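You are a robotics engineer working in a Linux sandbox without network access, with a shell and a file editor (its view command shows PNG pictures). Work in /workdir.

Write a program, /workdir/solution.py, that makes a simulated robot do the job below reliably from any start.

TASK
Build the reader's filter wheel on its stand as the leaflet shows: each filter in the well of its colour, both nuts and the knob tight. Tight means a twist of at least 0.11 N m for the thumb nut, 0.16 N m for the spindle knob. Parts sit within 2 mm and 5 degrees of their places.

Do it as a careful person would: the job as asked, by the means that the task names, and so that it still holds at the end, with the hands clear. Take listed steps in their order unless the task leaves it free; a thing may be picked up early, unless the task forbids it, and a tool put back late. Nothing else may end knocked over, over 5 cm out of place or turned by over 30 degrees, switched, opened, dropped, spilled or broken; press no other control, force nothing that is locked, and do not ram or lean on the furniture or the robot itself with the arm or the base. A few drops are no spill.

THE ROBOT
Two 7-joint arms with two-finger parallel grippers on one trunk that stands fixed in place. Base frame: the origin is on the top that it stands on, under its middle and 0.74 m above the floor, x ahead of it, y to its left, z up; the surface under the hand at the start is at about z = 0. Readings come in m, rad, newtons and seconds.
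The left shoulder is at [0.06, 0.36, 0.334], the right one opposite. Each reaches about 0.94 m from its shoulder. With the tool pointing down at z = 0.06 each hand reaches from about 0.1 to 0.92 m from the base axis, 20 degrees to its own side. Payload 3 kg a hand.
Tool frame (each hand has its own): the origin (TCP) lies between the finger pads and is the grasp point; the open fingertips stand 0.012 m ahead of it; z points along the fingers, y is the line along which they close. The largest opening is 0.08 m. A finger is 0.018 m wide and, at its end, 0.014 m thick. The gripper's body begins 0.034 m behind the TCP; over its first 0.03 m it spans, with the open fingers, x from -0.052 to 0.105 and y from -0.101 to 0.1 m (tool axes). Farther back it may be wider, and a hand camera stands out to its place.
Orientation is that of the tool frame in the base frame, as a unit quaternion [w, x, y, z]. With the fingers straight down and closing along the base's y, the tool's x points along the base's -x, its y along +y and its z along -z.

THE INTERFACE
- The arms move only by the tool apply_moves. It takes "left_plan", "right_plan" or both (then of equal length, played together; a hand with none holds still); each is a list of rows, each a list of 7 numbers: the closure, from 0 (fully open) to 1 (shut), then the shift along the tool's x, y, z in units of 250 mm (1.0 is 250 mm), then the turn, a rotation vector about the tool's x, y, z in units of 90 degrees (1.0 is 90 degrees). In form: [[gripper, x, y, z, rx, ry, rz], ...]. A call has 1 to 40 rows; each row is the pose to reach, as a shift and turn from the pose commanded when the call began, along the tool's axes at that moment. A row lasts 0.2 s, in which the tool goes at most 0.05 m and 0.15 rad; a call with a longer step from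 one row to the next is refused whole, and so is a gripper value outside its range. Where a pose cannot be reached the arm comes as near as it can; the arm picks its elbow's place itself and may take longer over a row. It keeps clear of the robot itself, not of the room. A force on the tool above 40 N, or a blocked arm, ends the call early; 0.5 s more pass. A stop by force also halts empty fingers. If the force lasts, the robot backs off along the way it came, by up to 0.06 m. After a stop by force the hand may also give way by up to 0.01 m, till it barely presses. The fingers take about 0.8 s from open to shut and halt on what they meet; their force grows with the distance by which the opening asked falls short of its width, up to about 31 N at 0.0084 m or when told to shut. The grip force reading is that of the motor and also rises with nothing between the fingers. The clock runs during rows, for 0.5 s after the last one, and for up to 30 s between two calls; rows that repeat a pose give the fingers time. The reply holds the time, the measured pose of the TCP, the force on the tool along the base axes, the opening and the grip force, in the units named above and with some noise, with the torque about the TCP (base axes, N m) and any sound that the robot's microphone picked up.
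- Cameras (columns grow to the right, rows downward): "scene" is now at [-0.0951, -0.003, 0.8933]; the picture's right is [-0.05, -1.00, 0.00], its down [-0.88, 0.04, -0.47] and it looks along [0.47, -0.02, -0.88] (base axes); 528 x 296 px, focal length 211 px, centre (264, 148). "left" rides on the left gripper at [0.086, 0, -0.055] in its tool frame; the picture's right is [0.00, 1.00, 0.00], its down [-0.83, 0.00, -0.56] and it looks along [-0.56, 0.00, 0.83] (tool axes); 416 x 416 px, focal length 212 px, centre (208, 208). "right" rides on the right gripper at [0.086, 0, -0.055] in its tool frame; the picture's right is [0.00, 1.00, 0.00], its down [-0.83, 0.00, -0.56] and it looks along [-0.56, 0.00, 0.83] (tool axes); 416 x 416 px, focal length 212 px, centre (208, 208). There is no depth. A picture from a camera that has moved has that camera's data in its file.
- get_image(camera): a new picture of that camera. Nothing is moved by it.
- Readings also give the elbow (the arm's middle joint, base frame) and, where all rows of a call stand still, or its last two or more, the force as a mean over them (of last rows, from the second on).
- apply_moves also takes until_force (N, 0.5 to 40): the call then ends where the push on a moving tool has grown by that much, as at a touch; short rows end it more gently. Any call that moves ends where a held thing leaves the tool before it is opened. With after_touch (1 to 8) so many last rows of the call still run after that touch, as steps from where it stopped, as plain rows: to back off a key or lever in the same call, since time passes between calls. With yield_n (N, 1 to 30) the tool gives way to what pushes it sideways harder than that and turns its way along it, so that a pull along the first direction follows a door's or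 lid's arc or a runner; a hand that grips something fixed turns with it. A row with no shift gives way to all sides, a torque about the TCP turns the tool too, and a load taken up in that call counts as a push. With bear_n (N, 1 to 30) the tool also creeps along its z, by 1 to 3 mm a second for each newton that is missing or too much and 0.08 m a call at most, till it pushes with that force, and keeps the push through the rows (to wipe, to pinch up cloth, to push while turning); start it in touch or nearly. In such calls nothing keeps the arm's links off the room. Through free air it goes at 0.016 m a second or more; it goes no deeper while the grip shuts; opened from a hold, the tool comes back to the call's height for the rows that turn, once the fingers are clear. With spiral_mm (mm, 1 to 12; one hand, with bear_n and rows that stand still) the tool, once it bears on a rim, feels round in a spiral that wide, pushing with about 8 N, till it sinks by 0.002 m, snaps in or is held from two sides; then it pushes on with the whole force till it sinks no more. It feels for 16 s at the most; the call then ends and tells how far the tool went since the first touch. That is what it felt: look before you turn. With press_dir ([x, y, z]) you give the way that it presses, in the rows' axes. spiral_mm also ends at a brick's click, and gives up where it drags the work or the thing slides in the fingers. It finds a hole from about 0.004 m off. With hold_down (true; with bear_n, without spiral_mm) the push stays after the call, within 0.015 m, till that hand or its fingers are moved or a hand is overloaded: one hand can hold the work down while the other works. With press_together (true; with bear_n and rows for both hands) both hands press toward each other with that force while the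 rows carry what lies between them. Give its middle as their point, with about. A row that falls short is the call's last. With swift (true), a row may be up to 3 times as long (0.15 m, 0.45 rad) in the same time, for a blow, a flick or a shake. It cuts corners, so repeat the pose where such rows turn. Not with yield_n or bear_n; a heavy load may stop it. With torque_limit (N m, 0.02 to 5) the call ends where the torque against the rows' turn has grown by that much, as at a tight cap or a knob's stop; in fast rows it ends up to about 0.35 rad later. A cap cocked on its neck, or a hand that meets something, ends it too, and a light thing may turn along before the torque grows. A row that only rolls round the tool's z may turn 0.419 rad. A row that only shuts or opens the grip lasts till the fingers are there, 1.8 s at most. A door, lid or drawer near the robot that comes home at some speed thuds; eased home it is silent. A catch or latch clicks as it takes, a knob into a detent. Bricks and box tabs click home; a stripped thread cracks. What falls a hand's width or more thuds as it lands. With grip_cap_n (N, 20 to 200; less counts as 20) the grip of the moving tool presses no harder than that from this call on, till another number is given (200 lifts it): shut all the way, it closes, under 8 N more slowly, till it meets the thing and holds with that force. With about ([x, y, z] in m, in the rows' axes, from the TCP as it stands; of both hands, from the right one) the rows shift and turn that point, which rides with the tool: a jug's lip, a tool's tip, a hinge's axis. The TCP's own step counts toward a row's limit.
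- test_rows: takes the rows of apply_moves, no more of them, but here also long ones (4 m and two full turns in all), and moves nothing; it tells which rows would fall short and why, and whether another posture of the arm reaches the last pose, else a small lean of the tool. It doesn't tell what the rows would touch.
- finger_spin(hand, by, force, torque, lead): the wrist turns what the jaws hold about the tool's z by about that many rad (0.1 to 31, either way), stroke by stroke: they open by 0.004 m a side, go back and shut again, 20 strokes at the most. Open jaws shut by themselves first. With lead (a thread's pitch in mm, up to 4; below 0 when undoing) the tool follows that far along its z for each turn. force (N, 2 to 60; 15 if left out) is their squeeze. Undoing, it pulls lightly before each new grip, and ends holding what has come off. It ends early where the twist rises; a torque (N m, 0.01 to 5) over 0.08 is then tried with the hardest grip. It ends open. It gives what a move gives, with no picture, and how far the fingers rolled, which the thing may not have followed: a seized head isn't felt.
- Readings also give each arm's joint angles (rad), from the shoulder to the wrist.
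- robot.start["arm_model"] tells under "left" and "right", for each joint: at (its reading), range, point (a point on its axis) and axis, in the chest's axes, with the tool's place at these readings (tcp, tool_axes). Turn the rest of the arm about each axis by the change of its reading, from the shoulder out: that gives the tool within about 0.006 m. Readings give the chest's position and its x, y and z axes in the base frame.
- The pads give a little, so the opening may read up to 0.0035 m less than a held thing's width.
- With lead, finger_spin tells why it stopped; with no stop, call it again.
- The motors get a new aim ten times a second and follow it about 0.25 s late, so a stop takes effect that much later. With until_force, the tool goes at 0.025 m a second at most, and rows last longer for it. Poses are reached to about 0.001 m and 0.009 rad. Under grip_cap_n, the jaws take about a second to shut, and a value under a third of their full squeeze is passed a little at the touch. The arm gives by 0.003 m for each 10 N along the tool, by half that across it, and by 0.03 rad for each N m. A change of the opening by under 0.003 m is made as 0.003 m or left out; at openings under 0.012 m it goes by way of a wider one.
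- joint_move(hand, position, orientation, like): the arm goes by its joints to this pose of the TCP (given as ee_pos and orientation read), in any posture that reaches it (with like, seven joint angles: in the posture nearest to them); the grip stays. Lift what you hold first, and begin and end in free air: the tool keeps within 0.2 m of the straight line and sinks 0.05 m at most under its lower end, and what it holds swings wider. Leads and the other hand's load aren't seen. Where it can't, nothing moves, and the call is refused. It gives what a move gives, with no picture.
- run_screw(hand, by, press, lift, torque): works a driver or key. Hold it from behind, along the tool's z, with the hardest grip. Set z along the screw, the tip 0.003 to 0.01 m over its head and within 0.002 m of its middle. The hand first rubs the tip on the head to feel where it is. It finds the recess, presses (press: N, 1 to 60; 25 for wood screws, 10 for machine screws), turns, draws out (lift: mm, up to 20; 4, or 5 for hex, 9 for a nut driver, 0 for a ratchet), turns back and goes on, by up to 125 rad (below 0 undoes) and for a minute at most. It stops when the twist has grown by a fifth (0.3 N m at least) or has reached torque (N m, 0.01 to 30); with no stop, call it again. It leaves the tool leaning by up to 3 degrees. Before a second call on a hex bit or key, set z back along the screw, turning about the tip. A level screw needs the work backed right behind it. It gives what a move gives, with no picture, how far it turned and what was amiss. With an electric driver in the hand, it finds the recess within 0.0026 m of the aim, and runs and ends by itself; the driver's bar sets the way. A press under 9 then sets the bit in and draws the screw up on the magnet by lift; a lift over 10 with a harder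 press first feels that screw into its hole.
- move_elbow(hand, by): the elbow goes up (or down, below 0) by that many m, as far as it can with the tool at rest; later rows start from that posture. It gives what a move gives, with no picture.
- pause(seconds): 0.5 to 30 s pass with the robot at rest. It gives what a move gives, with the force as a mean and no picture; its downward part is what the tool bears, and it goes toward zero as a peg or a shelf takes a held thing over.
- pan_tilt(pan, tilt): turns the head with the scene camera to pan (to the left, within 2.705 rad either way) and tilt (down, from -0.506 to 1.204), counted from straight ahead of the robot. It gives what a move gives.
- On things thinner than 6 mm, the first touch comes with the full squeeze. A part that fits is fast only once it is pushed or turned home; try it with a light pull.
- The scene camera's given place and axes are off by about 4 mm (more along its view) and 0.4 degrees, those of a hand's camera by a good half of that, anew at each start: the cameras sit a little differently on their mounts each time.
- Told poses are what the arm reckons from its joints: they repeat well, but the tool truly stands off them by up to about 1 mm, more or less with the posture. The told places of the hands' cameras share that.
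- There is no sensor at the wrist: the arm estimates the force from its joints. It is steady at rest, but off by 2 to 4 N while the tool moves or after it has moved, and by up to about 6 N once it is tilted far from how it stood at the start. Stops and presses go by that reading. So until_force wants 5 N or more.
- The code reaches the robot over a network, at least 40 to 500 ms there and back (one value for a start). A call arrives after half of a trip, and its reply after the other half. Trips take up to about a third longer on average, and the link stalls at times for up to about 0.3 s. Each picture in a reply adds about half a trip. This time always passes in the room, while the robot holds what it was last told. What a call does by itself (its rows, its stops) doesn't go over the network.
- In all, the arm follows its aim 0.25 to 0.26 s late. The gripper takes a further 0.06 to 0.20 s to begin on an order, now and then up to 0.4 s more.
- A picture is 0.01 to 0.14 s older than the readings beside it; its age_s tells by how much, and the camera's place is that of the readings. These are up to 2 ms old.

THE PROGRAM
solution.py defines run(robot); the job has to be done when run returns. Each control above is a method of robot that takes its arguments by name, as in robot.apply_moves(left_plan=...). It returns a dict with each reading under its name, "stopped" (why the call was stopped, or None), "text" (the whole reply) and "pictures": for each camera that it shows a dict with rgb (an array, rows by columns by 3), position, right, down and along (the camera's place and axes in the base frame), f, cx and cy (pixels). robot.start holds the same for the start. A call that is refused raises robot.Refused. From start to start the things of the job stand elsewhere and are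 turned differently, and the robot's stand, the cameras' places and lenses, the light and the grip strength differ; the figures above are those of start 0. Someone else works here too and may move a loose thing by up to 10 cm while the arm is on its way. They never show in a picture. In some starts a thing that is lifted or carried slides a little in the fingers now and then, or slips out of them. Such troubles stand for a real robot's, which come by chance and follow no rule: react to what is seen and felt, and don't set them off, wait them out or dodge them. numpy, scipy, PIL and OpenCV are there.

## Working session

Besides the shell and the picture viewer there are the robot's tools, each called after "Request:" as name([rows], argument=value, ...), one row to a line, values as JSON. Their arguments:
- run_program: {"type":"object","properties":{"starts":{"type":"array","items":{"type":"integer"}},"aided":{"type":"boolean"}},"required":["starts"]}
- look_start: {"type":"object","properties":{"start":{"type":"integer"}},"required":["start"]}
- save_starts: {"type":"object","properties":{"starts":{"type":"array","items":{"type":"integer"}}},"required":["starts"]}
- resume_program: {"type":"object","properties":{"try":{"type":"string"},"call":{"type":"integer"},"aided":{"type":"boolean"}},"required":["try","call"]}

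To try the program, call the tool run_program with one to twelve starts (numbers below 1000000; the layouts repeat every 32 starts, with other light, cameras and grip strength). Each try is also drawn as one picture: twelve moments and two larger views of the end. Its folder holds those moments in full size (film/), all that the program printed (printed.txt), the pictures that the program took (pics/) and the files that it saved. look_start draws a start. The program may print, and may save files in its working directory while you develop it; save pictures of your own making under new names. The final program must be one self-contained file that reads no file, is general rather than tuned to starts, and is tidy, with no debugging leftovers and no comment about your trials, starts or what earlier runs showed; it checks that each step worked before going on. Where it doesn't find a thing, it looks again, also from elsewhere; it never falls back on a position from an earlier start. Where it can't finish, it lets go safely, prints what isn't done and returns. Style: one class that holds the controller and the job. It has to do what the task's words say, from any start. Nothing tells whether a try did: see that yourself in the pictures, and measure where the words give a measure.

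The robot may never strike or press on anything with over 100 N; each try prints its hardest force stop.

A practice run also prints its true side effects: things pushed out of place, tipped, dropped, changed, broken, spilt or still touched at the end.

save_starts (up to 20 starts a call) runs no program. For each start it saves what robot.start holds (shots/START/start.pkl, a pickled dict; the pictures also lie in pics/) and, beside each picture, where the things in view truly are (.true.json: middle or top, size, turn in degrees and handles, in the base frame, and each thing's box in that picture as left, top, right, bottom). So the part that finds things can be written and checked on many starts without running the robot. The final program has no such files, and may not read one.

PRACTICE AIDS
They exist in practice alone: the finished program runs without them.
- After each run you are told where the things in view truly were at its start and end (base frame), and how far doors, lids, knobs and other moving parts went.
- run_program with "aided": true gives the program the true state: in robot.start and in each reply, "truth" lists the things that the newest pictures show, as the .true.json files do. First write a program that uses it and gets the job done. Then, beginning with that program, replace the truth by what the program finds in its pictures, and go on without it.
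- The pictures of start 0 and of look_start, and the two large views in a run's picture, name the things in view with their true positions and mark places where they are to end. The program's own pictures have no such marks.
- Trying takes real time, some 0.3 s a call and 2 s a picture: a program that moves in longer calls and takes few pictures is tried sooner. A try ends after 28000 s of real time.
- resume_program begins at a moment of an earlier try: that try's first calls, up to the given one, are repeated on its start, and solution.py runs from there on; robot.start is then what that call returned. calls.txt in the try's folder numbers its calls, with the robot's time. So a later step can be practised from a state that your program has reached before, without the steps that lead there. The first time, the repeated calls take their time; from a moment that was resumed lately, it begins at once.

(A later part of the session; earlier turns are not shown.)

```bash
cd /workdir && ls && wc -l src/*.py && cat src/a_head.py src/b_arm.py
```

```text
dev
pics
runs
shots
solution.py
src
start0
tl.py
v
  351 src/a_head.py
  230 src/b_arm.py
  150 src/c_vision.py
  310 src/d_find.py
  366 src/e_job.py
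 1407 total
"""Build the plate reader's filter wheel on its stand, in the order of the leaflet.

Lengths are in mm and angles in rad; poses are 4 x 4 matrices in the base frame.
Things are found by matching the edges of their known shapes in the pictures.
"""
from collections import Counter, namedtuple
from types import SimpleNamespace

import cv2
import numpy as np
from scipy.ndimage import gaussian_filter1d
from scipy.sparse.csgraph import dijkstra
from scipy.spatial.transform import Rotation

inv, norm = np.linalg.inv, np.linalg.norm


class Setback(Exception):
    """The step at hand has to be begun again."""


class Failure(Exception):
    """The job cannot go on."""


# -------------------------------------------------------------------- geometry

def turn(axis, angle):
    """Rotation matrices about the x (0), y (1) or z (2) axis."""
    angle = np.asarray(angle, float)
    i, j = (axis + 1) % 3, (axis + 2) % 3
    out = np.zeros(angle.shape + (3, 3))
    out[..., axis, axis] = 1
    out[..., i, i] = out[..., j, j] = np.cos(angle)
    out[..., j, i], out[..., i, j] = np.sin(angle), -np.sin(angle)
    return out


def frame(x=0.0, y=0.0, z=0.0, yaw=0.0, axes=None):
    pose = np.eye(4)
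    pose[:3, :3] = turn(2, yaw) if axes is None else axes
    pose[:3, 3] = x, y, z
    return pose


def pointing_down(x, y, z, yaw=0.0, lean=0.0):
    """A tool pose with the fingers down, leaning about the line along which they close."""
    return frame(x, y, z, axes=turn(2, yaw) @ turn(1, np.pi + lean))


def slanting(side, offset, z, lean):
    """A leaning tool pose that comes from a side (an angle), and stands off the origin to that side."""
    return pointing_down(*polar(offset, side), z, side + np.pi * (lean < 0), lean)


def drawn_back(tool, height):
    """The tool's pose after it has gone back along its fingers to this height."""
    return tool @ frame(z=(height - tool[2, 3]) / tool[2, 2])


def carry(pose, points):
    return np.asarray(points) @ pose[:3, :3].T + pose[:3, 3]


def yaw_of(pose):
    return np.arctan2(-pose[0, 1], pose[1, 1])


def is_level(pose):
    return pose[2, 2] > 0.9999


def wrap(angle, period=2 * np.pi):
    return (angle + period / 2) % period - period / 2


def polar(radius, angle):
    return radius * np.cos(angle), radius * np.sin(angle)


def circle(radius, z, count):
    return np.stack([*polar(radius, np.arange(count) * 2 * np.pi / count), np.full(count, z)], 1)


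def doubled(directions):
    """Unit vectors with their angles doubled, so that opposite ones become the same."""
    u, v = directions.T
    return np.stack([u * u - v * v, 2 * u * v], 1)


def gap(a, b):
    """Distance between two poses as seen from above."""
    return norm(a[:2, 3] - b[:2, 3])


def difference(a, b):
    """The shift and the rotation vector that lead from pose a to pose b, in a's axes."""
    change = inv(a) @ b
    return np.r_[change[:3, 3], Rotation.from_matrix(change[:3, :3]).as_rotvec()]


def square(half_x, half_y, z):
    corners = [(half_x, half_y, z), (-half_x, half_y, z), (-half_x, -half_y, z), (half_x, -half_y, z)]
    return [(*corners[k - 1], *corners[k]) for k in range(4)]


def block(pose, half_x, half_y, bottom, top, r=0):
    """An obstacle: a box in the pose's axes, grown sideways by r."""
    return inv(pose @ frame(z=(bottom + top) / 2)), np.array([half_x, half_y, (top - bottom) / 2]), r


def posts(solids):
    return [block(frame(x, y), 0, 0, bottom, top, r) for x, y, r, bottom, top in solids]


def clearance(balls, blocks):
    """The least distance from the blocks for each set of balls (x, y, z, r)."""
    least = np.full(balls.shape[:-2], np.inf)
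    for inverse, half, r in blocks:
        out = np.maximum(abs(carry(inverse, balls[..., :3])) - half, 0)
        side = np.maximum(np.hypot(out[..., 0], out[..., 1]) - r, 0)
        least = np.minimum(least, (np.hypot(side, out[..., 2]) - balls[..., 3]).min(-1))
    return least


def placed_balls(poses, balls):
    centres = balls[:, :3] @ poses[:, :3, :3].transpose(0, 2, 1) + poses[:, None, :3, 3]
    return np.dstack([centres, np.tile(balls[:, 3], (len(poses), 1))])


# -------------------------------------------------------------------- the robot

SIDES = {"left": 1, "right": -1}
OTHER = {"left": "right", "right": "left"}
SHOULDERS = {hand: np.array([60, 360 * side, 334.2]) for hand, side in SIDES.items()}
SIGNS = {"left": np.array([-1, 1, -1, 1, -1, 1, -1]), "right": np.ones(7)}
# The ranges of the joints; the forearm is kept from turning over.
LOWEST = np.array([-2.862, -1.728, -2.862, 0.105, -1.9, -0.576, -3.648])
HIGHEST = np.array([2.862, 1.728, 2.862, 3.037, 1.9, 3.124, 2.077])
UPPER_ARM, FOREARM, WRIST = np.array([(82.5, 0, 316), (-82.5, 0, 384), (-88, 0, 207)])
PARKED = {hand: pointing_down(440, 370 * side, 370) for hand, side in SIDES.items()}
# The foot, bracket and pole of the head's mast, and the bases of the arms.
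TRUNK = [block(frame(-5), 0, 0, 0, 62, 51), block(frame(-15), 82, 25, 83, 107, 3),
         block(frame(-50), 40, 0, 0, 1000, 22)]
for side in SIDES.values():
    TRUNK += posts([(60, 360 * side, r, 0, top) for r, top in ((73, 40), (65, 90), (59, 400))])
    TRUNK += [block(frame(-15, 360 * side), 70, y, 0, top, 8) for y, top in ((89, 15), (69, 90), (45, 140))]
# The robot keeps these balls (x, y, z, r in the tool's frame) out of these posts round the bases of its arms.
GUARD_BALLS = np.array([(0, -81, -51, 31), (0, 81, -51, 31), (91, 0, -72, 27), (-13, 0, -57, 50), (0, 0, -17, 39)])
GUARDS = posts([(60, 360 * side, r, 0, top) for side in SIDES.values() for r, top in ((97, 143), (70, 400))])

# What the hand's camera sees of each finger: outlines of (distance outward from the pad, z).
FINGER_SEEN = (((-1, 13), (15, 13), (-1, -9), (17, -9)), ((3, -8), (17, -4), (17, -30), (40, -30)))
MOUNT_LEEWAY = (2.5, 2.5, 3.5, 0.005, 0.005, 0.005)

# A way to reach a tool pose. Its cost grows as the arm gets twisted and comes near to its limits or to things.
Way = namedtuple("Way", "cost hand tool joints")
EASY, AWKWARD = 4, 7
YAWS = np.arange(24) * np.pi / 12
# The hand's leans over the bench; from the first to the last it turns by nearly a right angle.
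LEANS = (-0.55, -0.4, -0.2, 0.2, 0.35, 0.5, 0.65, 0.8, 0.95)


def hand_balls(opening):
    """Balls (x, y, z, r) in the tool's frame that cover the fingers, the palm, the camera and the flange."""
    fingers = [(x, side * (opening / 2 + y), z, 4) for x in (-5, 5) for side in (1, -1)
               for y, z in ((4, 8), (10, 8), (10, -4), (16, -13), (22, -22), (22, -31))]
    palm = [(x, y, -40, 6) for x in (-15, 15) for y in np.linspace(-97, 97, 23)]
    palm += [(0, y, z, r) for y in np.linspace(-80, 80, 9) for z, r in ((-55, 21), (-85, 27))]
    camera = [(x, side * 7, z, r) for side in (1, -1)
              for x, z, r in ((90, -66, 16), (55, -82, 6), (-40, -56, 13), (-40, -72, 13))]
    flange = [(0, 0, -140, 47), (0, 0, -200, 50), (20, -72, -132, 26), (-20, -72, -132, 26)]
    return np.array(fingers + palm + camera + flange)


def forward(hand, joints):
    """For each row of joint angles the tool's pose, and balls that cover the arm's links (the shoulder's two first)."""
    q = (np.atleast_2d(joints) * SIGNS[hand]).T
    upper = turn(2, q[0]) @ turn(1, q[1]) @ turn(2, q[2])
    fore = upper @ turn(1, q[3])
    twisted = fore @ turn(2, q[4])
    last = twisted @ turn(1, q[5])
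    elbow = SHOULDERS[hand] + upper @ UPPER_ARM
    wrist = elbow + fore @ FOREARM
    tools = np.tile(np.eye(4), (q.shape[1], 1, 1))
    tools[:, :3, :3], tools[:, :3, 3] = last @ turn(2, q[6]), wrist + last @ WRIST
    balls = [(SHOULDERS[hand] + turn(2, q[0]) @ (0, y, 0), 62) for y in (70, -70)]
    balls += [(elbow + upper @ (-82.5, 0, -80), 60), (wrist, 55)]
    balls += [(elbow + upper @ (0, y, 0), 60) for y in (50, -50)]
    balls += [(wrist - fore @ (0, 0, z), 58) for z in (110, 200, 290)]
    balls += [(wrist + twisted @ (0, y, z), 48) for y in (72, -72) for z in (0, -80)]
    return tools, np.stack([np.c_[centre, np.full(len(centre), r)] for centre, r in balls], 1)


def inverse(hand, tool):
    """Joint angles for the tool's pose, a row for each way that the wrist may stand; NaN where there are none."""
    swings, branches = np.tile(np.arange(-31, 32) * 0.1, 2), np.repeat([1, -1], 63)
    outward = tool[:3, 3] - SHOULDERS[hand]
    q7 = np.arctan2(outward[1], outward[0]) - yaw_of(tool) + swings
    last = tool[:3, :3] @ turn(2, -q7)
    reach = np.einsum("nji,nj->ni", last, outward - last @ WRIST)
    a, b = norm(UPPER_ARM), norm(FOREARM)
    with np.errstate(invalid="ignore"):
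        q4 = (np.arccos(((reach ** 2).sum(1) - a * a - b * b) / (2 * a * b))
              + np.arcsin(UPPER_ARM[0] / a) - np.arcsin(FOREARM[0] / b))
        span = turn(1, -q4) @ UPPER_ARM + FOREARM
        q6 = np.arctan2(-reach[:, 0], reach[:, 2]) + branches * np.arccos(span[:, 2] / norm(reach[:, ::2], axis=1))
        bent = np.einsum("nij,nj->ni", turn(1, q6), reach)
        q5 = np.arctan2(0, span[:, 0]) - np.arctan2(bent[:, 1], bent[:, 0])
        upper = last @ turn(1, -q6) @ turn(2, -q5) @ turn(1, -q4)
        sign = np.where(upper[:, 2, 0] < 0, 1, -1)
        joints = np.stack([np.arctan2(sign * upper[:, 1, 2], sign * upper[:, 0, 2]), sign * np.arccos(upper[:, 2, 2]),
                           np.arctan2(sign * upper[:, 2, 1], -sign * upper[:, 2, 0]), q4, q5, q6, q7], 1)
        middle = (LOWEST + HIGHEST) / 2
        return middle + wrap(joints * SIGNS[hand] - middle)


def twist(joints):
    """How far a posture is from the plain one, with the elbow up and the whole arm in one plane."""
    q2, q3, q5 = joints[..., 1], joints[..., 2], joints[..., 4]
    return 3 * abs(np.sin(q2) * np.sin(q3)) + 0.3 * abs(q3) + abs(q5)


def slack(joints):
    """How far the nearest joint is from the end of its range."""
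    return np.nan_to_num(np.minimum(joints - LOWEST, HIGHEST - joints).min(-1))


# -------------------------------------------------------------------- the work

# A shape has upright cylinders (x, y, r, bottom, top), level circles (x, y, r, z) and lines (from, to).
# Screens are cylinders that only hide it. Its lie is its pose in the level frame of its place.
Shape = namedtuple("Shape", "solids rings lines screens lie", defaults=([], [], [], [], np.eye(4)))

# The wheel's x axis runs through its index hole, and the stand's through its red pin.
HUES = {"red": 1, "orange": 22, "yellow": 53, "green": 131, "teal": 182, "blue": 225, "violet": 263}
WELLS = {colour: frame(yaw=np.radians(22.5 + 45 * k)) @ frame(52) for k, colour in enumerate([*HUES, "white"])}
STUDS = ((0, 63), (0, -63))
SPINDLE = [(0, 0, 5, 28, 74.5), (0, 0, 3, 74.5, 87)]
STUD_HOLES = Shape(rings=[(*at, 2.9, 2) for at in STUDS])
WELL_FLOOR = Shape(rings=[(0, 0, 10, -0.7)])
SHAPES = {
    "stand": Shape([(0, 0, 38, 8, 28), (31, 0, 2.4, 28, 39.5)] + SPINDLE,
                   [(x, y, 4, 9.5) for x in (-76, 76) for y in (-76, 76)], square(85, 85, 7.5)),
    "tray": Shape(lines=square(50, 95, 6)),
    "leaflet": Shape(lines=[(0, -210, 2, 0, 210, 2), (0, -210, 2, 88, -210, 178), (0, 210, 2, 88, 210, 178)]),
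    "wheel": Shape([(0, 0, 72, 0, 8), (0, 0, 18, 8, 33)] + [(*at, 2.5, 8, 31) for at in STUDS],
                   [(*at[:2, 3], 16.7, 8) for at in WELLS.values()] + [(0, 0, 5.15, 34), (31, 0, 2.85, 8)]),
    "plate": Shape([(0, 0, 72, 0, 3), (0, 0, 23.7, 3, 15.2)],
                   [(*at[:2, 3], 9.2, 2) for at in WELLS.values()] + STUD_HOLES.rings + [(0, 0, 18.6, 15.2)]),
    "filter": Shape([(0, 0, 12.4, 1, 14)], [(0, 0, 9.6, 14.2)]),
    "nut": Shape([(0, 0, 9.6, 3.8, 14.3)], [(0, 0, 2.9, 14.3)]),
    "pulley": Shape([(0, 0, 21.1, 0, 14)], [(0, 0, 5.6, 14)]),
    "knob": Shape([(0, 0, 15.6, 5.2, 16.5)], [(0, 0, 13, 19)]),
}
# What shows besides once a small part has fallen over.
UNDERSIDES = {
    "filter": Shape(rings=[(0, 0, 9.6, 0.8)]),
    "nut": Shape([(0, 0, 6.6, 0, 3.8)], [(0, 0, 3.4, 0)]),
    "pulley": Shape(rings=[(0, 0, 5.6, 0)]),
    "knob": Shape([(0, 0, 9, 0, 5.2)], [(0, 0, 3.3, 0)]),
}
# How a part may lie, in quarter turns from upright. On its side, its top points along x.
UPRIGHT, SIDEWAYS, INVERTED = 0, 1, 2

# radius and top: its size. grip and width: the TCP's height over its underside, and its width there.
# entry: the height of its underside where it first meets the assembly. ways: in how many turns it fits.
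# pitch and torque: its thread, and the least twist (N m) at which it counts as tight.
Part = namedtuple("Part", "radius top grip width entry ways pitch torque", defaults=(24, 0, 0))
PARTS = {
    "wheel": Part(72, 34, 30, 36, 88, 1),
    "plate": Part(72, 15, 17.5, 48, 63, 2),
    "filter": Part(12.5, 14, 19.5, 25, 40),
    "nut": Part(10, 14, 16.5, 20, 61, pitch=0.8, torque=0.11),
    "pulley": Part(21.3, 14, 14.5, 43, 88),
    "knob": Part(16, 19, 17, 32, 88, pitch=1.0, torque=0.16),
}
DISCS, SMALL = ("wheel", "plate"), ("filter", "nut", "pulley", "knob")
THREAD_TURNS = 6

# The steps of the leaflet; a seat is the part's pose in the frame of the stand.
Step = namedtuple("Step", "name kind seat colour", defaults=(None,))
STEPS = [
    Step("wheel", "wheel", frame(z=28)),
    *[Step(f"{colour} filter", "filter", frame(z=31) @ WELLS[colour], colour)
      for colour in ("teal", "blue", "violet", "white", "red", "orange", "yellow", "green")],
    Step("retaining plate", "plate", frame(z=45)),
    *[Step(f"thumb nut {k + 1}", "nut", frame(*at, 48)) for k, at in enumerate(STUDS)],
    Step("drive pulley", "pulley", frame(z=62)),
    Step("spindle knob", "knob", frame(z=76.5)),
]

TRAVEL_HEIGHT = 130
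ATTEMPTS = 24
# Tool poses (x, y, z, yaw) from which a hand's camera sees the stand, relative to it.
STAND_VIEWS = ((0, 0, 160, -0.8), (40, -50, 140, 0.2), (-30, 0, 200, 1.2), (40, 50, 140, 2.4), (0, 0, 160, 3.6))
# Tool poses (x, y, yaw) from which the bench is seen at first, and those used where a part is missing.
FIRST_VIEWS = {"right": [(260, -30, np.pi), (420, -400, np.pi), (400, -380, 0), (380, -20, 0)],
               "left": [(420, 360, -np.pi), (420, 360, 0)]}
MORE_VIEWS = [(x, y, yaw) for x in (220, 420) for y in (-450, -200, 0, 200, 450) for yaw in (-1.6, 1.6)]


def moved(items, pose):
    """Cylinders or circles, set down at a level pose."""
    return [(*carry(pose, (x, y, 0))[:2], r, *np.add(heights, pose[2, 3])) for x, y, r, *heights in items]


def shape_of(kind, tip):
    """A part's shape as it lies."""
    shape, part = SHAPES[kind], PARTS[kind]
    if tip == UPRIGHT:
        return shape
    middle = frame(z=part.radius if tip == SIDEWAYS else part.top / 2, axes=turn(1, tip * np.pi / 2))
    return Shape(shape.solids + UNDERSIDES[kind].solids, shape.rings + UNDERSIDES[kind].rings,
                 lie=middle @ frame(z=-part.top / 2))


def bulk(thing):
    """The obstacles that stand for a loose part."""
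    if thing.tip == SIDEWAYS:
        r = PARTS[thing.kind].radius
        return [block(thing.pose, PARTS[thing.kind].top / 2, r, 0, 2 * r)]
    return posts(moved(SHAPES[thing.kind].solids, thing.pose))


def fallen_forms(kind):
    """The ways for a part to lie that its edges tell apart."""
    return [(kind, tip) for tip in (UPRIGHT, SIDEWAYS, INVERTED) if tip != INVERTED or PARTS[kind].pitch]


def opening_at(place, width):
    """How wide the jaws open round a part: on the assembly there is little room."""
    return width + (14 if place[2, 3] < 20 else 4.5)


def tipping_grip(part, tip, side, lean):
    """A slanting grip whose fingertips keep off both the part's lowest face and the one ahead of them."""
    if tip == SIDEWAYS:
        return slanting(side, 15 - part.top / 2, max(part.radius, 16.5), lean)
    return slanting(side, max(15 - part.radius, 0), 16.5, lean)


def colour_of(tint):
    if abs(tint) < 0.11:
        return "white"
    return min(HUES, key=lambda name: abs(wrap(np.angle(tint) - np.radians(HUES[name]))))


def may_be(step, thing):
    """Whether a sighting has the kind and the colour of a step's part."""
    return thing.kind == step.kind and step.colour in (None, colour_of(thing.tint))


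class Builder:
    """The controller and the job."""

    def __init__(self, robot):
        self.robot = robot
        self.state = dict(robot.start)
        self.opening = {hand: 80 for hand in SIDES}
        self.hand = "right"     # the hand at work; the other one is parked
        self.held = None        # the part in it, with its pose in the tool's frame
        self.mounts = {camera: np.eye(4) for camera in ("scene", *SIDES)}
        self.balance = {}       # each hand camera's colour gains
        self.stands = {}        # the stand's pose as each hand sees it
        self.wheel_play = 0.0   # how far the wheel is turned against the stand
        self.room = [block(frame(700), 300, 700, 0, 280)]   # until the leaflet is found, all that it may fill
        self.floors = []        # low, flat things on which a part may lie
        self.loose = []         # the parts seen lying about
        self.fallen = set()     # the kinds and colours of the parts that may have fallen over
        self.doubts = []        # the places where such a part was looked for, each with the doubt that it is there
        self.searches = Counter()   # how often each of them has been searched for in vain
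        self.shaken = False     # whether a part has fallen since the filters were last looked at
        self.done = []
        self.attempt = 0        # the more often a step has been begun, the more the choice of ways varies
        self.dice = np.random.default_rng(0)

    # ---------------------------------------------------------------- moves

    def call(self, control, **arguments):
        reply = getattr(self.robot, control)(**arguments)
        self.state.update(reply)
        return reply

    def pose(self, hand):
        w, *xyz = self.state[f"{hand}_orientation"]
        return frame(*np.multiply(self.state[f"{hand}_ee_pos"], 1000), axes=Rotation.from_quat([*xyz, w]).as_matrix())

    def joints(self, hand):
        return np.array(self.state[f"{hand}_joint angles"])

    def width(self, hand):
        return 1000 * self.state[f"{hand}_grip_width"]

    def plan_of(self, changes, openings=None):
        """The rows for shifts and turns of the tool, as the robot takes them."""
        openings = np.full(len(changes), self.opening[self.hand]) if openings is None else np.array(openings)
        rows = np.c_[1 - openings / 80, changes[:, :3] / 250, changes[:, 3:] / (np.pi / 2)]
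        return {f"{self.hand}_plan": rows.tolist()}

    def play(self, changes, openings=None, **options):
        """Run rows, and tell why they were stopped, if they were."""
        return self.call("apply_moves", **self.plan_of(changes, openings), **options)["stopped"]

    def move(self, goal):
        """Go in a straight line through free air, easing in at the end."""
        whole = difference(self.pose(self.hand), goal)
        count = int(max(norm(whole[:3]) / 30, norm(whole[3:]) / 0.09)) + 1
        stopped = self.play(np.outer(np.sin(np.arange(1, count + 1) / count * np.pi / 2), whole))
        self.check_hold()
        if stopped:
            raise Setback(stopped)

    def feel(self, goal, stride=2.5):
        """Go slowly in a straight line, as far as the goal or the first touch."""
        whole = difference(self.pose(self.hand), goal)
        count = min(int(max(norm(whole[:3]) / stride, norm(whole[3:]) / 0.05)) + 1, 40)
        self.play(np.outer(np.arange(1, count + 1) / count, whole), until_force=15)
        self.check_hold()

    def rise(self, height=TRAVEL_HEIGHT):
        tool = self.pose(self.hand)
        if tool[2, 3] < height - 10:
            self.move(drawn_back(tool, height))

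    def grip(self, opening):
        self.opening[self.hand] = opening
        self.play(np.zeros((2, 6)))

    def check_hold(self):
        if self.held and self.width(self.hand) < self.held.width - 5:
            self.fallen.add((self.held.kind, self.held.step.colour))
            self.held, self.shaken = None, True
            self.opening[self.hand] = 40
            raise Setback("it slipped out of the fingers")

    # ---------------------------------------------------------------- planning

    def fitted(self, pose):
        """The shape of all that sits on the stand so far, set down at a pose."""
        return Shape(*[[item for step in self.done for item in moved(SHAPES[step.kind][k], pose @ step.seat)]
                       for k in (0, 1)])

    def fixtures(self):
        """The obstacles that stay where they are."""
        blocks = TRUNK + self.room + self.floors
        for stand in list(self.stands.values())[:1]:
            blocks += posts(moved(SHAPES["stand"].solids, stand) + self.fitted(stand).solids)
        return blocks

    def obstacles(self):
        return self.fixtures() + [post for thing in self.loose for post in bulk(thing)]

    @staticmethod
    def arm_blocks(hand, joints):
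        tools, balls = forward(hand, joints)
        return posts([(x, y, r, z - r, z + r) for x, y, z, r in balls[0]]) + [block(tools[0], 0, 0, -250, 12, 108)]

    @staticmethod
    def nearest_posture(hand, tool, like=None):
        """The joint angles for a pose that are nearest to the given ones, or that leave the arm untwisted."""
        joints = inverse(hand, tool)
        cost = twist(joints) if like is None else norm(joints - like, axis=1)
        cost = np.where(slack(joints) > 0.12, cost, np.inf)
        return joints[cost.argmin()] if np.isfinite(cost.min()) else None

    def rank(self, hand, tools, opening, height=TRAVEL_HEIGHT, dearest=99):
        """The ways for a hand to reach one of some tool poses from above, each with its posture at the height."""
        if not tools:
            return []
        lines = np.array([[drawn_back(tool, z) for z in np.linspace(tool[2, 3], height, 5)] for tool in tools])
        balls = placed_balls(lines.reshape(-1, 4, 4), hand_balls(opening)).reshape(len(tools), -1, 4)
        parked = self.arm_blocks(OTHER[hand], self.nearest_posture(OTHER[hand], PARKED[OTHER[hand]]))
        guard = clearance(placed_balls(lines.reshape(-1, 4, 4), GUARD_BALLS).reshape(len(tools), -1, 4), GUARDS)
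        room = np.minimum(clearance(balls, self.obstacles() + parked), guard + 4)
        room *= (balls[..., 2] - balls[..., 3]).min(1) > 1
        ways = []
        for line, free in zip(lines[room > 0.7], room[room > 0.7]):
            joints = np.stack([inverse(hand, line[0]), inverse(hand, line[-1])], 1)
            margin = slack(joints).min(1)
            fine = margin > 0.12
            if not fine.any():
                continue
            joints = joints[fine]
            links = forward(hand, joints.reshape(-1, 7))[1][:, 2:].reshape(len(joints), -1, 4)
            elbow_room = np.minimum(clearance(links, TRUNK + self.room + parked), links[..., 2].min(1) - 80)
            lean = np.hypot(*line[0][:2, 2])
            cost = (twist(joints).max(1) + 20 * np.maximum(0.2 - margin[fine], 0)
                    + 0.06 * np.maximum(50 - elbow_room, 0) + 100 * (elbow_room < 8)
                    + 0.15 * abs(joints[:, 1] - self.joints(hand)).max(1) + 0.5 * (hand != self.hand)
                    + 0.1 * max(20 - free, 0) + 15 / min(free, 20) + 3 * (lean > 0.05) + 5 * lean)
            ways += [Way(cost[k], hand, line[0], joints[k, 1]) for k in cost.argsort()[:9:4] if cost[k] < dearest]
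        return ways

    def go_over(self, choices, opening, height=TRAVEL_HEIGHT, dearest=99):
        """Bring a hand over the best of the tool poses listed for each. Returns that pose, or None."""
        ways = [way for hand, tools in choices.items() for way in self.rank(hand, tools, opening, height, dearest)]
        ways.sort(key=lambda way: way.cost + self.dice.uniform(0, self.attempt))
        for _, hand, tool, joints in ways[:3] + ways[3:63:6]:
            if hand != self.hand:
                self.park()
                self.hand = hand
            if self.travel(joints):
                way_down = np.outer(np.linspace(0.2, 1, 5), difference(self.pose(hand), tool @ frame(z=4)))
                if tool[2, 3] == height or "fall short" not in self.call("test_rows", **self.plan_of(way_down))["text"]:
                    return tool
        return None

    def sweep(self, joints):
        """For some postures of the arm at work: the tool's places, and how far it and its load are from all else."""
        hand = self.hand
        tools, links = forward(hand, joints)
        balls = hand_balls(self.width(hand))
        if self.held:
            rim = np.vstack([circle(PARTS[self.held.kind].radius * k - 8, 8, 16) for k in (1, 0.6)])
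            balls = np.vstack([balls, np.c_[carry(self.held.grasp, rim), np.full(len(rim), 8)]])
        balls = np.hstack([links[:, 2:], placed_balls(tools, balls)])
        free = clearance(balls, self.fixtures() + self.arm_blocks(OTHER[hand], self.joints(OTHER[hand])))
        return tools[:, :3, 3], np.minimum(free, (balls[..., 2] - balls[..., 3]).min(1) - 35)

    def is_clear(self, start, end):
        """Whether the robot may take the direct way from one posture to the other, and touches nothing on it."""
        places, free = self.sweep(np.linspace(start, end, 8 + int(10 * abs(end - start).max())))
        stray = norm(places[:, None] - np.linspace(places[0], places[-1], 20), axis=2).min(1)
        ends = min(free[0], free[-1])
        return (free.min() > min(20, ends - 0.2 * abs(ends) - 1) and stray.max() < 180
                and places[:, 2].min() > min(places[0, 2], places[-1, 2]) - 35)

    def route(self, goal):
        """The postures through which the arm gets to the goal; empty if no way is found."""
        hand, start = self.hand, self.joints(self.hand)
        if self.is_clear(start, goal):
            return [goal]
        stops = []
        for joints in (start, goal):
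            tool = forward(hand, joints)[0][0]
            for shift in ((0, 0, 110), (90, 0, 0), (90, 0, 110), (0, 90 * SIDES[hand], 60), (-60, 0, 200)):
                stops.append(self.nearest_posture(hand, frame(*shift) @ tool, joints))
        stops = np.vstack([*(joints for joints in stops if joints is not None),
                           np.linspace(start, goal, 150) + self.dice.normal(0, 0.3, (150, 7))])
        places, free = self.sweep(stops)
        nodes = np.vstack([start, goal, stops[(slack(stops) > 0.12) & (free > 25) & (places[:, 2] < 450)][:45]])
        costs = abs(nodes[:, None] - nodes).max(2) + 1
        known = set()
        while True:
            onward = dijkstra(costs, indices=1, return_predecessors=True)[1]
            if onward[0] < 0 or len(known) > 200:
                return []
            path = [0]
            while path[-1] != 1:
                path.append(onward[path[-1]])
            for a, b in zip(path, path[1:]):
                if (a, b) not in known:
                    known.add((a, b))
                    if not self.is_clear(nodes[a], nodes[b]):
                        costs[a, b] = costs[b, a] = np.inf
                        break
            else:
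                return list(nodes[path[1:]])

    def travel(self, goal):
        """Go by the joints to a posture. Tells whether there was a way."""
        route = self.route(goal)
        for joints in route:
            tool = forward(self.hand, joints)[0][0]
            *xyz, w = Rotation.from_matrix(tool[:3, :3]).as_quat().tolist()
            try:
                reply = self.call("joint_move", hand=self.hand, position=(tool[:3, 3] / 1000).tolist(),
                                  orientation=[w, *xyz], like=joints.tolist())
            except self.robot.Refused:
                return False
            self.check_hold()
            if reply["stopped"]:
                raise Setback(reply["stopped"])
        return bool(route)

    def park(self):
        self.rise()
        goal = self.nearest_posture(self.hand, PARKED[self.hand])
        if abs(goal - self.joints(self.hand)).max() > 0.1 and not any(self.travel(goal) for _ in range(5)):
            raise Setback(f"the {self.hand} arm finds no way to its resting place")
```

```bash
cd /workdir && cat src/d_find.py
```

```text
    def colours_at(self, view, points):
        """The colours of those points that the picture shows."""
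        pixels = self.project(view, points)[None]
        return self.sample(view.rgb, pixels)[self.sample(view.free, pixels) > 0.99] + 6

    def tint(self, view, points):
        """The hue and saturation at some points, as the angle and size of a complex number."""
        colours = self.colours_at(view, points)
        if len(colours) < len(points) / 3:
            return 0j
        colour = np.median(colours, 0) * self.balance[view.camera]
        return colour @ np.exp(2j * np.pi * np.arange(3) / 3) / colour.sum()

    def circles(self, view, radii, z, small):
        """The places where the picture shows a level circle with one of these radii at this height."""
        eye, step = self.camera(view)[:3, 3], 1.25 if small else 3
        steps = np.arange(-1, 1, step / (1.6 * eye[2])) * 1.6 * eye[2]
        ground = np.stack(np.meshgrid(eye[0] + steps, eye[1] + steps, z, indexing="ij"), -1)[:, :, 0]
        pixels = self.project(view, ground)
        free = (self.sample(view.free, pixels) > 0.99).astype(np.float32)
        field = self.edge_field(self.sample(view.tone, pixels) * free[..., None]) * cv2.erode(free, None)[..., None]
        best = 0
        for r in radii:
            size = int(r / step) + 3
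            v, u = np.mgrid[-size:size + 1, -size:size + 1]
            ring = np.exp(-(np.hypot(u, v) - r / step) ** 2)
            ring = ring / ring.sum() * np.exp(2j * np.arctan2(v, u))
            score = cv2.filter2D(field[..., 0], -1, ring.real) + cv2.filter2D(field[..., 1], -1, ring.imag)
            best = np.maximum(best, score)
        peaks = best == cv2.dilate(best, np.ones((int(2 * min(radii) / step) | 1,) * 2))
        return ground[peaks & (best > 0.22)][:, :2]

    # ---------------------------------------------------------------- finding things

    def key_marks(self, view, kind, pose):
        """How well a disc's turn agrees with the colours of the wells, or with the holes for the studs."""
        if kind == "plate":
            return self.match(view, STUD_HOLES, pose)[0]
        return sum((self.tint(view, carry(pose @ WELLS[colour], circle(14.7, 8, 16)))
                    * np.exp(-1j * np.radians(hue))).real for colour, hue in HUES.items())

    def wall(self, view, pose, heights):
        """Rows of points on the side of a small part's wall that faces the camera, for a radius of 1."""
        eye = carry(inv(pose), self.camera(view)[:3, 3])
        x, y = polar(1, np.arctan2(eye[1], eye[0]) + np.radians(np.arange(-60, 61, 2)))
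        return np.stack(np.broadcast_arrays(x, y, np.array(heights)[:, None]), -1)

    def body_tint(self, view, kind, pose):
        """The colour of a small part's wall or of its rim, whichever is stronger."""
        r, top = PARTS[kind].radius, PARTS[kind].top
        bands = self.wall(view, pose, [0.6 * top])[0] * (r, r, 1), circle(r - 1.5, top, 32)
        return max((self.tint(view, carry(pose, band)) for band in bands), key=abs)

    def label_side(self, view, pose):
        """Above 0 where the print on a filter's wall shows in the upper half, as it does on an upright one."""
        rows = self.wall(view, pose, [4, 5, 6, 8, 9, 10]) * (12.5, 12.5, 1)
        halves = self.sample(view.tone, self.project(view, carry(pose, rows))).reshape(2, 3, -1, 3).mean((1, 3))
        strokes = gaussian_filter1d(halves, 0.5) - gaussian_filter1d(halves, 3)
        return np.diff(strokes[:, 3:-3].var(1))[0]

    def sight(self, views, forms, guess, reach=6, turn_known=False):
        """The part in one of these forms (kind, tip) that best fits some pictures near a pose."""
        def refined(shape, pose, turns):
            pose = self.fit(views, shape, pose, (3, 3, 3 * (len(views) > 1), 0, 0, 0.1 * turns), reach=2.0)
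            return np.mean([self.match(view, shape, pose)[0] for view in views]), pose

        found = []
        for kind, tip in forms:
            shape, turns = shape_of(kind, tip), kind in DISCS or tip == SIDEWAYS
            grid = (2, YAWS if tip else np.radians(np.arange(-21, 22, 3)), 1.0) if turns else (1,)
            found.append((*refined(shape, self.search(views, shape, guess, reach, *grid)[0], turns), kind, tip, shape))
        score, pose, kind, tip, shape = max(found, key=lambda item: item[0])
        tint = 0j
        if kind in SMALL:
            tint = max((self.body_tint(view, kind, pose @ shape.lie) for view in views), key=abs)
        elif not turn_known:
            turned = (pose @ frame(yaw=yaw) for yaw in YAWS[::3])
            score, pose = refined(shape, max(turned, key=lambda p: self.key_marks(views[0], kind, p)), True)
        distance = norm(pose[:3, 3] - self.camera(views[0])[:3, 3])
        return SimpleNamespace(kind=kind, tip=tip, pose=pose, tint=tint, score=score, trust=score - distance / 1000)

    def sight_askew(self, views, kind, guess):
        """The best fit near a pose for a part that may be propped up at a slant."""
        part, small = PARTS[kind], kind in SMALL
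        shape = shape_of(kind, SIDEWAYS) if small else Shape(SHAPES[kind].solids[:2])
        shape = shape._replace(lie=frame(z=-part.top / 2))
        tilts = YAWS[1:12 if part.pitch else 7] if small else np.arange(0.05, 1, 0.15)
        poses = [frame(*carry(guess, (0, 0, part.top / 2)), axes=turn(2, yaw) @ turn(1, tilt))
                 for tilt in tilts for yaw in YAWS[::2]]
        grid = np.mgrid[-7:8, -7:8, :8].reshape(3, -1).T
        shifts = 3 * grid if small else grid * (6, 6, 9) - (0, 0, 27)
        scores = np.array([sum(self.match(view, shape, pose, shifts, 2.0) for view in views) for pose in poses])
        things = []
        for k in scores.max(1).argsort()[-5:]:
            pose = self.fit(views, shape, frame(*shifts[scores[k].argmax()]) @ poses[k], (5, 5, 5, 0.15, 0.15, 0), 5)
            tilt = np.arccos(np.clip(pose[2, 2], -1, 1))
            tip = round(tilt / (np.pi / 2)) if small else UPRIGHT
            slant = tilt - tip * np.pi / 2
            slant *= abs(slant) > (0.12 if small else 0.025)
            middle = frame(*pose[:3, 3], axes=turn(2, np.arctan2(pose[1, 2], pose[0, 2])) @ turn(1, slant))
            place = middle @ frame(z=-(part.radius if tip == SIDEWAYS else part.top / 2))
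            things.append(self.sight(views, [(kind, tip)], place, 2))
        return max(things, key=lambda thing: thing.score)

    def rivals(self, thing):
        """What the map has in a thing's place."""
        return [t for t in self.loose if gap(t.pose, thing.pose) < PARTS[thing.kind].radius + PARTS[t.kind].radius - 3]

    def forget(self, thing):
        """Take all that lies in a thing's place off the map, and return it."""
        there = self.rivals(thing)
        self.loose = [t for t in self.loose if not any(t is rival for rival in there)]
        return there

    def note(self, thing):
        """Put a sighting on the map, unless a better one lies in its place."""
        rivals = self.forget(thing) + [thing]
        best = max(rivals, key=lambda t: t.trust + 0.4 * (t.kind in DISCS))
        best.tint = max((t.tint for t in rivals if t.kind == best.kind), key=abs)
        self.loose.append(best)

    def floor_at(self, x, y):
        """The height of what a part would lie on."""
        probe = np.array([(x, y, 3, 0)])
        return max([0] + [2 * floor[1][2] for floor in self.floors if clearance(probe, [floor]) == 0])

    def is_hidden(self, view, pose, screens):
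        """Whether one of some obstacles stands between the camera and a part."""
        sight_line = np.linspace(pose[:3, 3] + (0, 0, 9), self.camera(view)[:3, 3], 40)
        return clearance(np.c_[sight_line, np.full(40, 4)], screens) <= 0

    def spots(self, view, radii, z, small):
        """The places where a picture shows something round that may be a loose part."""
        eye, other = self.camera(view)[:3, 3], OTHER[view.camera]
        screens = self.fixtures() + self.arm_blocks(other, view.joints[other])
        screens += [post for t in self.loose if small and t.kind in DISCS for post in bulk(t)]
        places = []
        for x, y in self.circles(view, radii, z, small):
            floor = self.floor_at(x, y)
            places.append(frame(*(x, y) + (eye[:2] - (x, y)) * floor / (eye[2] - z), floor))
        return [place for place in places if place[0, 3] > -40 and not self.is_hidden(view, place, screens)]

    def scan(self, view):
        """Put all the upright parts that a picture shows on the map."""
        for kinds, z in ((DISCS, 4), (SMALL, 14)):
            for place in self.spots(view, [PARTS[kind].radius for kind in kinds], z, kinds == SMALL):
                thing = self.sight([view], [(kind, UPRIGHT) for kind in kinds], place)
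                if thing.score > 0.58:
                    self.note(thing)

    def hunt(self, view, step):
        """What in a picture may be a step's part after a fall, on the bench or on the assembly."""
        r, small, deck = PARTS[step.kind].radius, step.kind in SMALL, 36 if step.kind == "filter" else 48
        radii, middle = ((0.6 * r, 0.8 * r, r), r) if small else ((r,), 8)
        seats = [self.assembly() @ done.seat for done in self.done if done.kind == step.kind]
        on_deck = [frame(x, y, deck) for x, y in self.circles(view, radii, deck + middle, small)]
        places = [p for p in on_deck if gap(p, self.assembly()) < 72 and all(gap(p, seat) > r for seat in seats)]
        places += self.spots(view, radii, middle, small)
        if not small:
            return [thing for thing in (self.sight_askew([view], step.kind, p) for p in places) if thing.score > 0.4]
        colours = ("orange", "yellow") if step.kind == "nut" else (step.colour or "white",)
        things = [self.sight([view], fallen_forms(step.kind), place, 10) for place in places]
        return [thing for thing in things
                if colour_of(thing.tint) in colours and thing.score > 0.38
                and ("white" not in colours or self.weakest_side(view, thing) > 0.25)
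                and clearance(np.array([(*thing.pose[:2, 3], 9, 7)]), TRUNK) > 0
                and all(rival.trust < thing.trust for rival in self.rivals(thing))]

    def look_round(self, kind, pose):
        """Pictures of a part from up to four sides, from as low down as the hands get."""
        views, low = [], 2 * PARTS[kind].radius + 16
        for yaw in YAWS[::6]:
            for z, leans in ((low, (-0.3, 0)), (70, (-0.3, 0, 0.5)), (110, (-0.5, 0, 0.5, 0.9))):
                tools = [frame(*pose[:3, 3]) @ pointing_down(0, 0, max(z, low), yaw + swing, lean)
                         for swing in (-0.5, 0, 0.5) for lean in leans]
                tool = self.go_over(dict.fromkeys(SIDES, tools), 60, max(TRAVEL_HEIGHT, tools[0][2, 3]))
                if tool is not None:
                    self.opening[self.hand] = 60
                    self.move(tool)
                    views.append(self.look(self.hand))
                    self.rise()
                    break
        return [view for view in views if not self.is_hidden(view, pose, TRUNK)]

    def is_empty_well(self, views, pose):
        """Whether a pose lies on a well of which the pictures show the floor."""
        wells = [self.assembly() @ step.seat for step in STEPS if step.kind == "filter"]
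        return any(np.mean([self.match(view, WELL_FLOOR, well) for view in views]) > 0.38
                   for well in wells if gap(pose, well) < 8)

    def inspect(self, step, thing):
        """Look closely at what may be a fallen part. Returns how that lies, or None if it isn't there."""
        views = self.look_round(step.kind, thing.pose)
        if not views:
            return thing
        seen = self.sight_askew(views, step.kind, thing.pose)
        if step.kind in SMALL:
            forms = fallen_forms(step.kind) + [(kind, UPRIGHT) for kind in SMALL if kind != step.kind]
            guess = frame(*thing.pose[:3, 3], yaw_of(thing.pose))
            level = max((self.sight(views, forms, frame(z=z) @ guess, 14) for z in (0, -4, 4)), key=lambda t: t.score)
            seen = seen if seen.score > max(level.score + 0.1, 0.45) else level
        if step.kind == "filter" and self.is_empty_well(views, seen.pose):
            return None
        if not may_be(step, seen) or seen.score < (0.4 if colour_of(seen.tint) == "white" else 0.25):
            if seen.score > 0.58:
                self.note(seen)
            return None
        floor = self.floor_at(*seen.pose[:2, 3])
        if is_level(seen.pose) and seen.pose[2, 3] < floor + 4:
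            seen.pose[2, 3] = floor
        if step.kind == "filter" and seen.tip == UPRIGHT:
            seen.tip = INVERTED if sum(self.label_side(view, seen.pose) for view in views) < 0 else UPRIGHT
        # Where both ends look alike, the top is taken to be where it was thought to be.
        if seen.tip == SIDEWAYS and not PARTS[step.kind].pitch and seen.pose[:2, 0] @ thing.pose[:2, 0] < 0:
            seen.pose = seen.pose @ frame(yaw=np.pi)
        return seen

    def look_from(self, hands, x, y, z, yaw):
        """A picture from a pose of either of the hands, or None if it can't be reached."""
        if self.go_over({hand: [pointing_down(x, y, z, yaw)] for hand in hands}, 80, z) is not None:
            return self.look(self.hand)
        return None

    def calibrate(self, hand, guess):
        """Look at the stand from all sides: that tells its place, and how the hand's camera is mounted."""
        views = []
        for x, y, z, yaw in STAND_VIEWS:
            yaw *= -SIDES[hand]
            views.append(self.look_from([hand], *guess[:3, 3] + turn(2, yaw) @ (x, y, z), yaw))
        views, shape = [view for view in views if view], SHAPES["stand"]
        if len(views) < 3:
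            raise Setback(f"the {hand} hand does not get over the stand")
        each = [self.fit([view], shape, self.search([view], shape, guess, 24, 2, (-0.03, 0, 0.03), 1.5)[0],
                         (5, 5, 5, 0, 0, 0.05), reach=5) for view in views]
        rows = np.vstack([np.c_[-self.camera(view)[:3, :3], np.eye(3)[:, :2]] for view in views])
        answer = np.linalg.lstsq(rows, np.concatenate([pose[:3, 3] for pose in each]), rcond=None)[0]
        self.mounts[hand] @= frame(*answer[:3])
        yaw = np.median([difference(guess, pose)[5] for pose in each]) + yaw_of(guess)
        stand = self.fit(views, shape, frame(*answer[3:], 0, yaw), (5, 5, 0.3, 0, 0, 0.05), calibrate=True)
        if np.mean([self.match(view, shape, stand) for view in views]) < 0.45:
            self.mounts[hand] = np.eye(4)
            raise Setback("the stand is not where it seemed to be")
        bench = np.vstack([self.colours_at(view, carry(stand, circle(135, 0, 100))) for view in views])
        self.balance[hand] = (0.85, 1, 1.12) / np.median(bench / bench.mean(1, keepdims=True), 0)
        self.stands[hand] = stand
        return views

    def furnish(self, stand, leaflet, tray, doubt):
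        """Set up the obstacles: the leaflet's slope, the walls and the next bench, the stand's base and the tray."""
        slope = leaflet @ frame(axes=turn(1, np.arctan2(88, 178))) @ frame(85)
        self.room = [block(slope, 85, 210, -100, 297 + doubt, doubt),
                     block(stand @ frame(-900), 500, 2000, 0, 2000, 10),
                     block(stand @ frame(0, -1100), 2000, 500, 0, 2000, 10),
                     block(stand @ frame(0, 1120), 2000, 500, 0, 180)]
        self.floors = [block(stand, 85, 85, 0, 8), block(tray, 50, 95, 0, 7)]

    def survey(self, pan):
        """Find the stand and its surroundings with the head's camera, then look at the bench with each hand."""
        self.call("pan_tilt", pan=pan, tilt=1.12)
        scene = [self.look("scene")]
        stand, score = self.search(scene, SHAPES["stand"], frame(300, 0, 0, np.pi), 200, 5, blur=0.5)
        if score < 0.25:
            raise Setback("the stand is not in sight")
        x, y = stand[:2, 3]
        leaflet = self.search(scene, SHAPES["leaflet"], frame(x + 190, y), 130, 5, np.arange(-10, 11) * 0.03, 0.5)[0]
        tray = self.search(scene, SHAPES["tray"], frame(x, y - 200), 150, 5, (-0.1, 0, 0.1), 0.5)[0]
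        self.furnish(stand, leaflet, tray, 20)
        views = []
        for hand, places in FIRST_VIEWS.items():
            views += self.calibrate(hand, stand)
            views += filter(None, [self.look_from([hand], x, y, 220, yaw) for x, y, yaw in places])
        leaflet = self.search(views, SHAPES["leaflet"], leaflet, 16, 2, np.arange(-2, 3) * 0.01, 1.5)[0]
        tray = self.search(views, SHAPES["tray"], tray, 16, 2, (-0.03, 0, 0.03), 1)[0]
        self.furnish(self.stands["right"], leaflet, tray, 5)
        for view in views:
            self.scan(view)

    def find(self, step):
        """Take the likeliest part for a step off the map. Where there is none, look round, nearby at first."""
        tool, key = self.pose(self.hand), (step.kind, step.colour)
        places = [(*tool[:2, 3], yaw_of(tool) + swing) for swing in (0, np.pi)]
        places += sorted(sum(FIRST_VIEWS.values(), MORE_VIEWS), key=lambda place: norm(place[:2] - tool[:2, 3]))
        fallen, suspects = key in self.fallen, []
        while True:
            likely = [t for t in self.loose + suspects
                      if may_be(step, t) and sum(doubt for pose, doubt in self.doubts if gap(t.pose, pose) < 10) < 1]
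            if likely:
                thing = max(likely, key=lambda t: t.trust)
                self.forget(thing)
                if not fallen:
                    return thing
                seen = self.inspect(step, thing)
                self.doubts.append((thing.pose, 0.5 if seen else 1))
                if seen:
                    return seen
            elif places:
                x, y, yaw = places.pop(0)
                view = self.look_from(SIDES, x, y, 220, yaw)
                if view:
                    self.scan(view)
                    suspects += self.hunt(view, step) if fallen else []
            else:
                # The part may be on the map as something else: let the next sightings overrule all that is there.
                for thing in self.loose:
                    thing.trust, thing.tint = -1, 0j
                self.doubts = []
                self.fallen.add(key)
                self.searches[key] += 1
                raise (Setback if self.searches[key] < 3 else Failure)(f"the {step.name} is nowhere to be seen")
```

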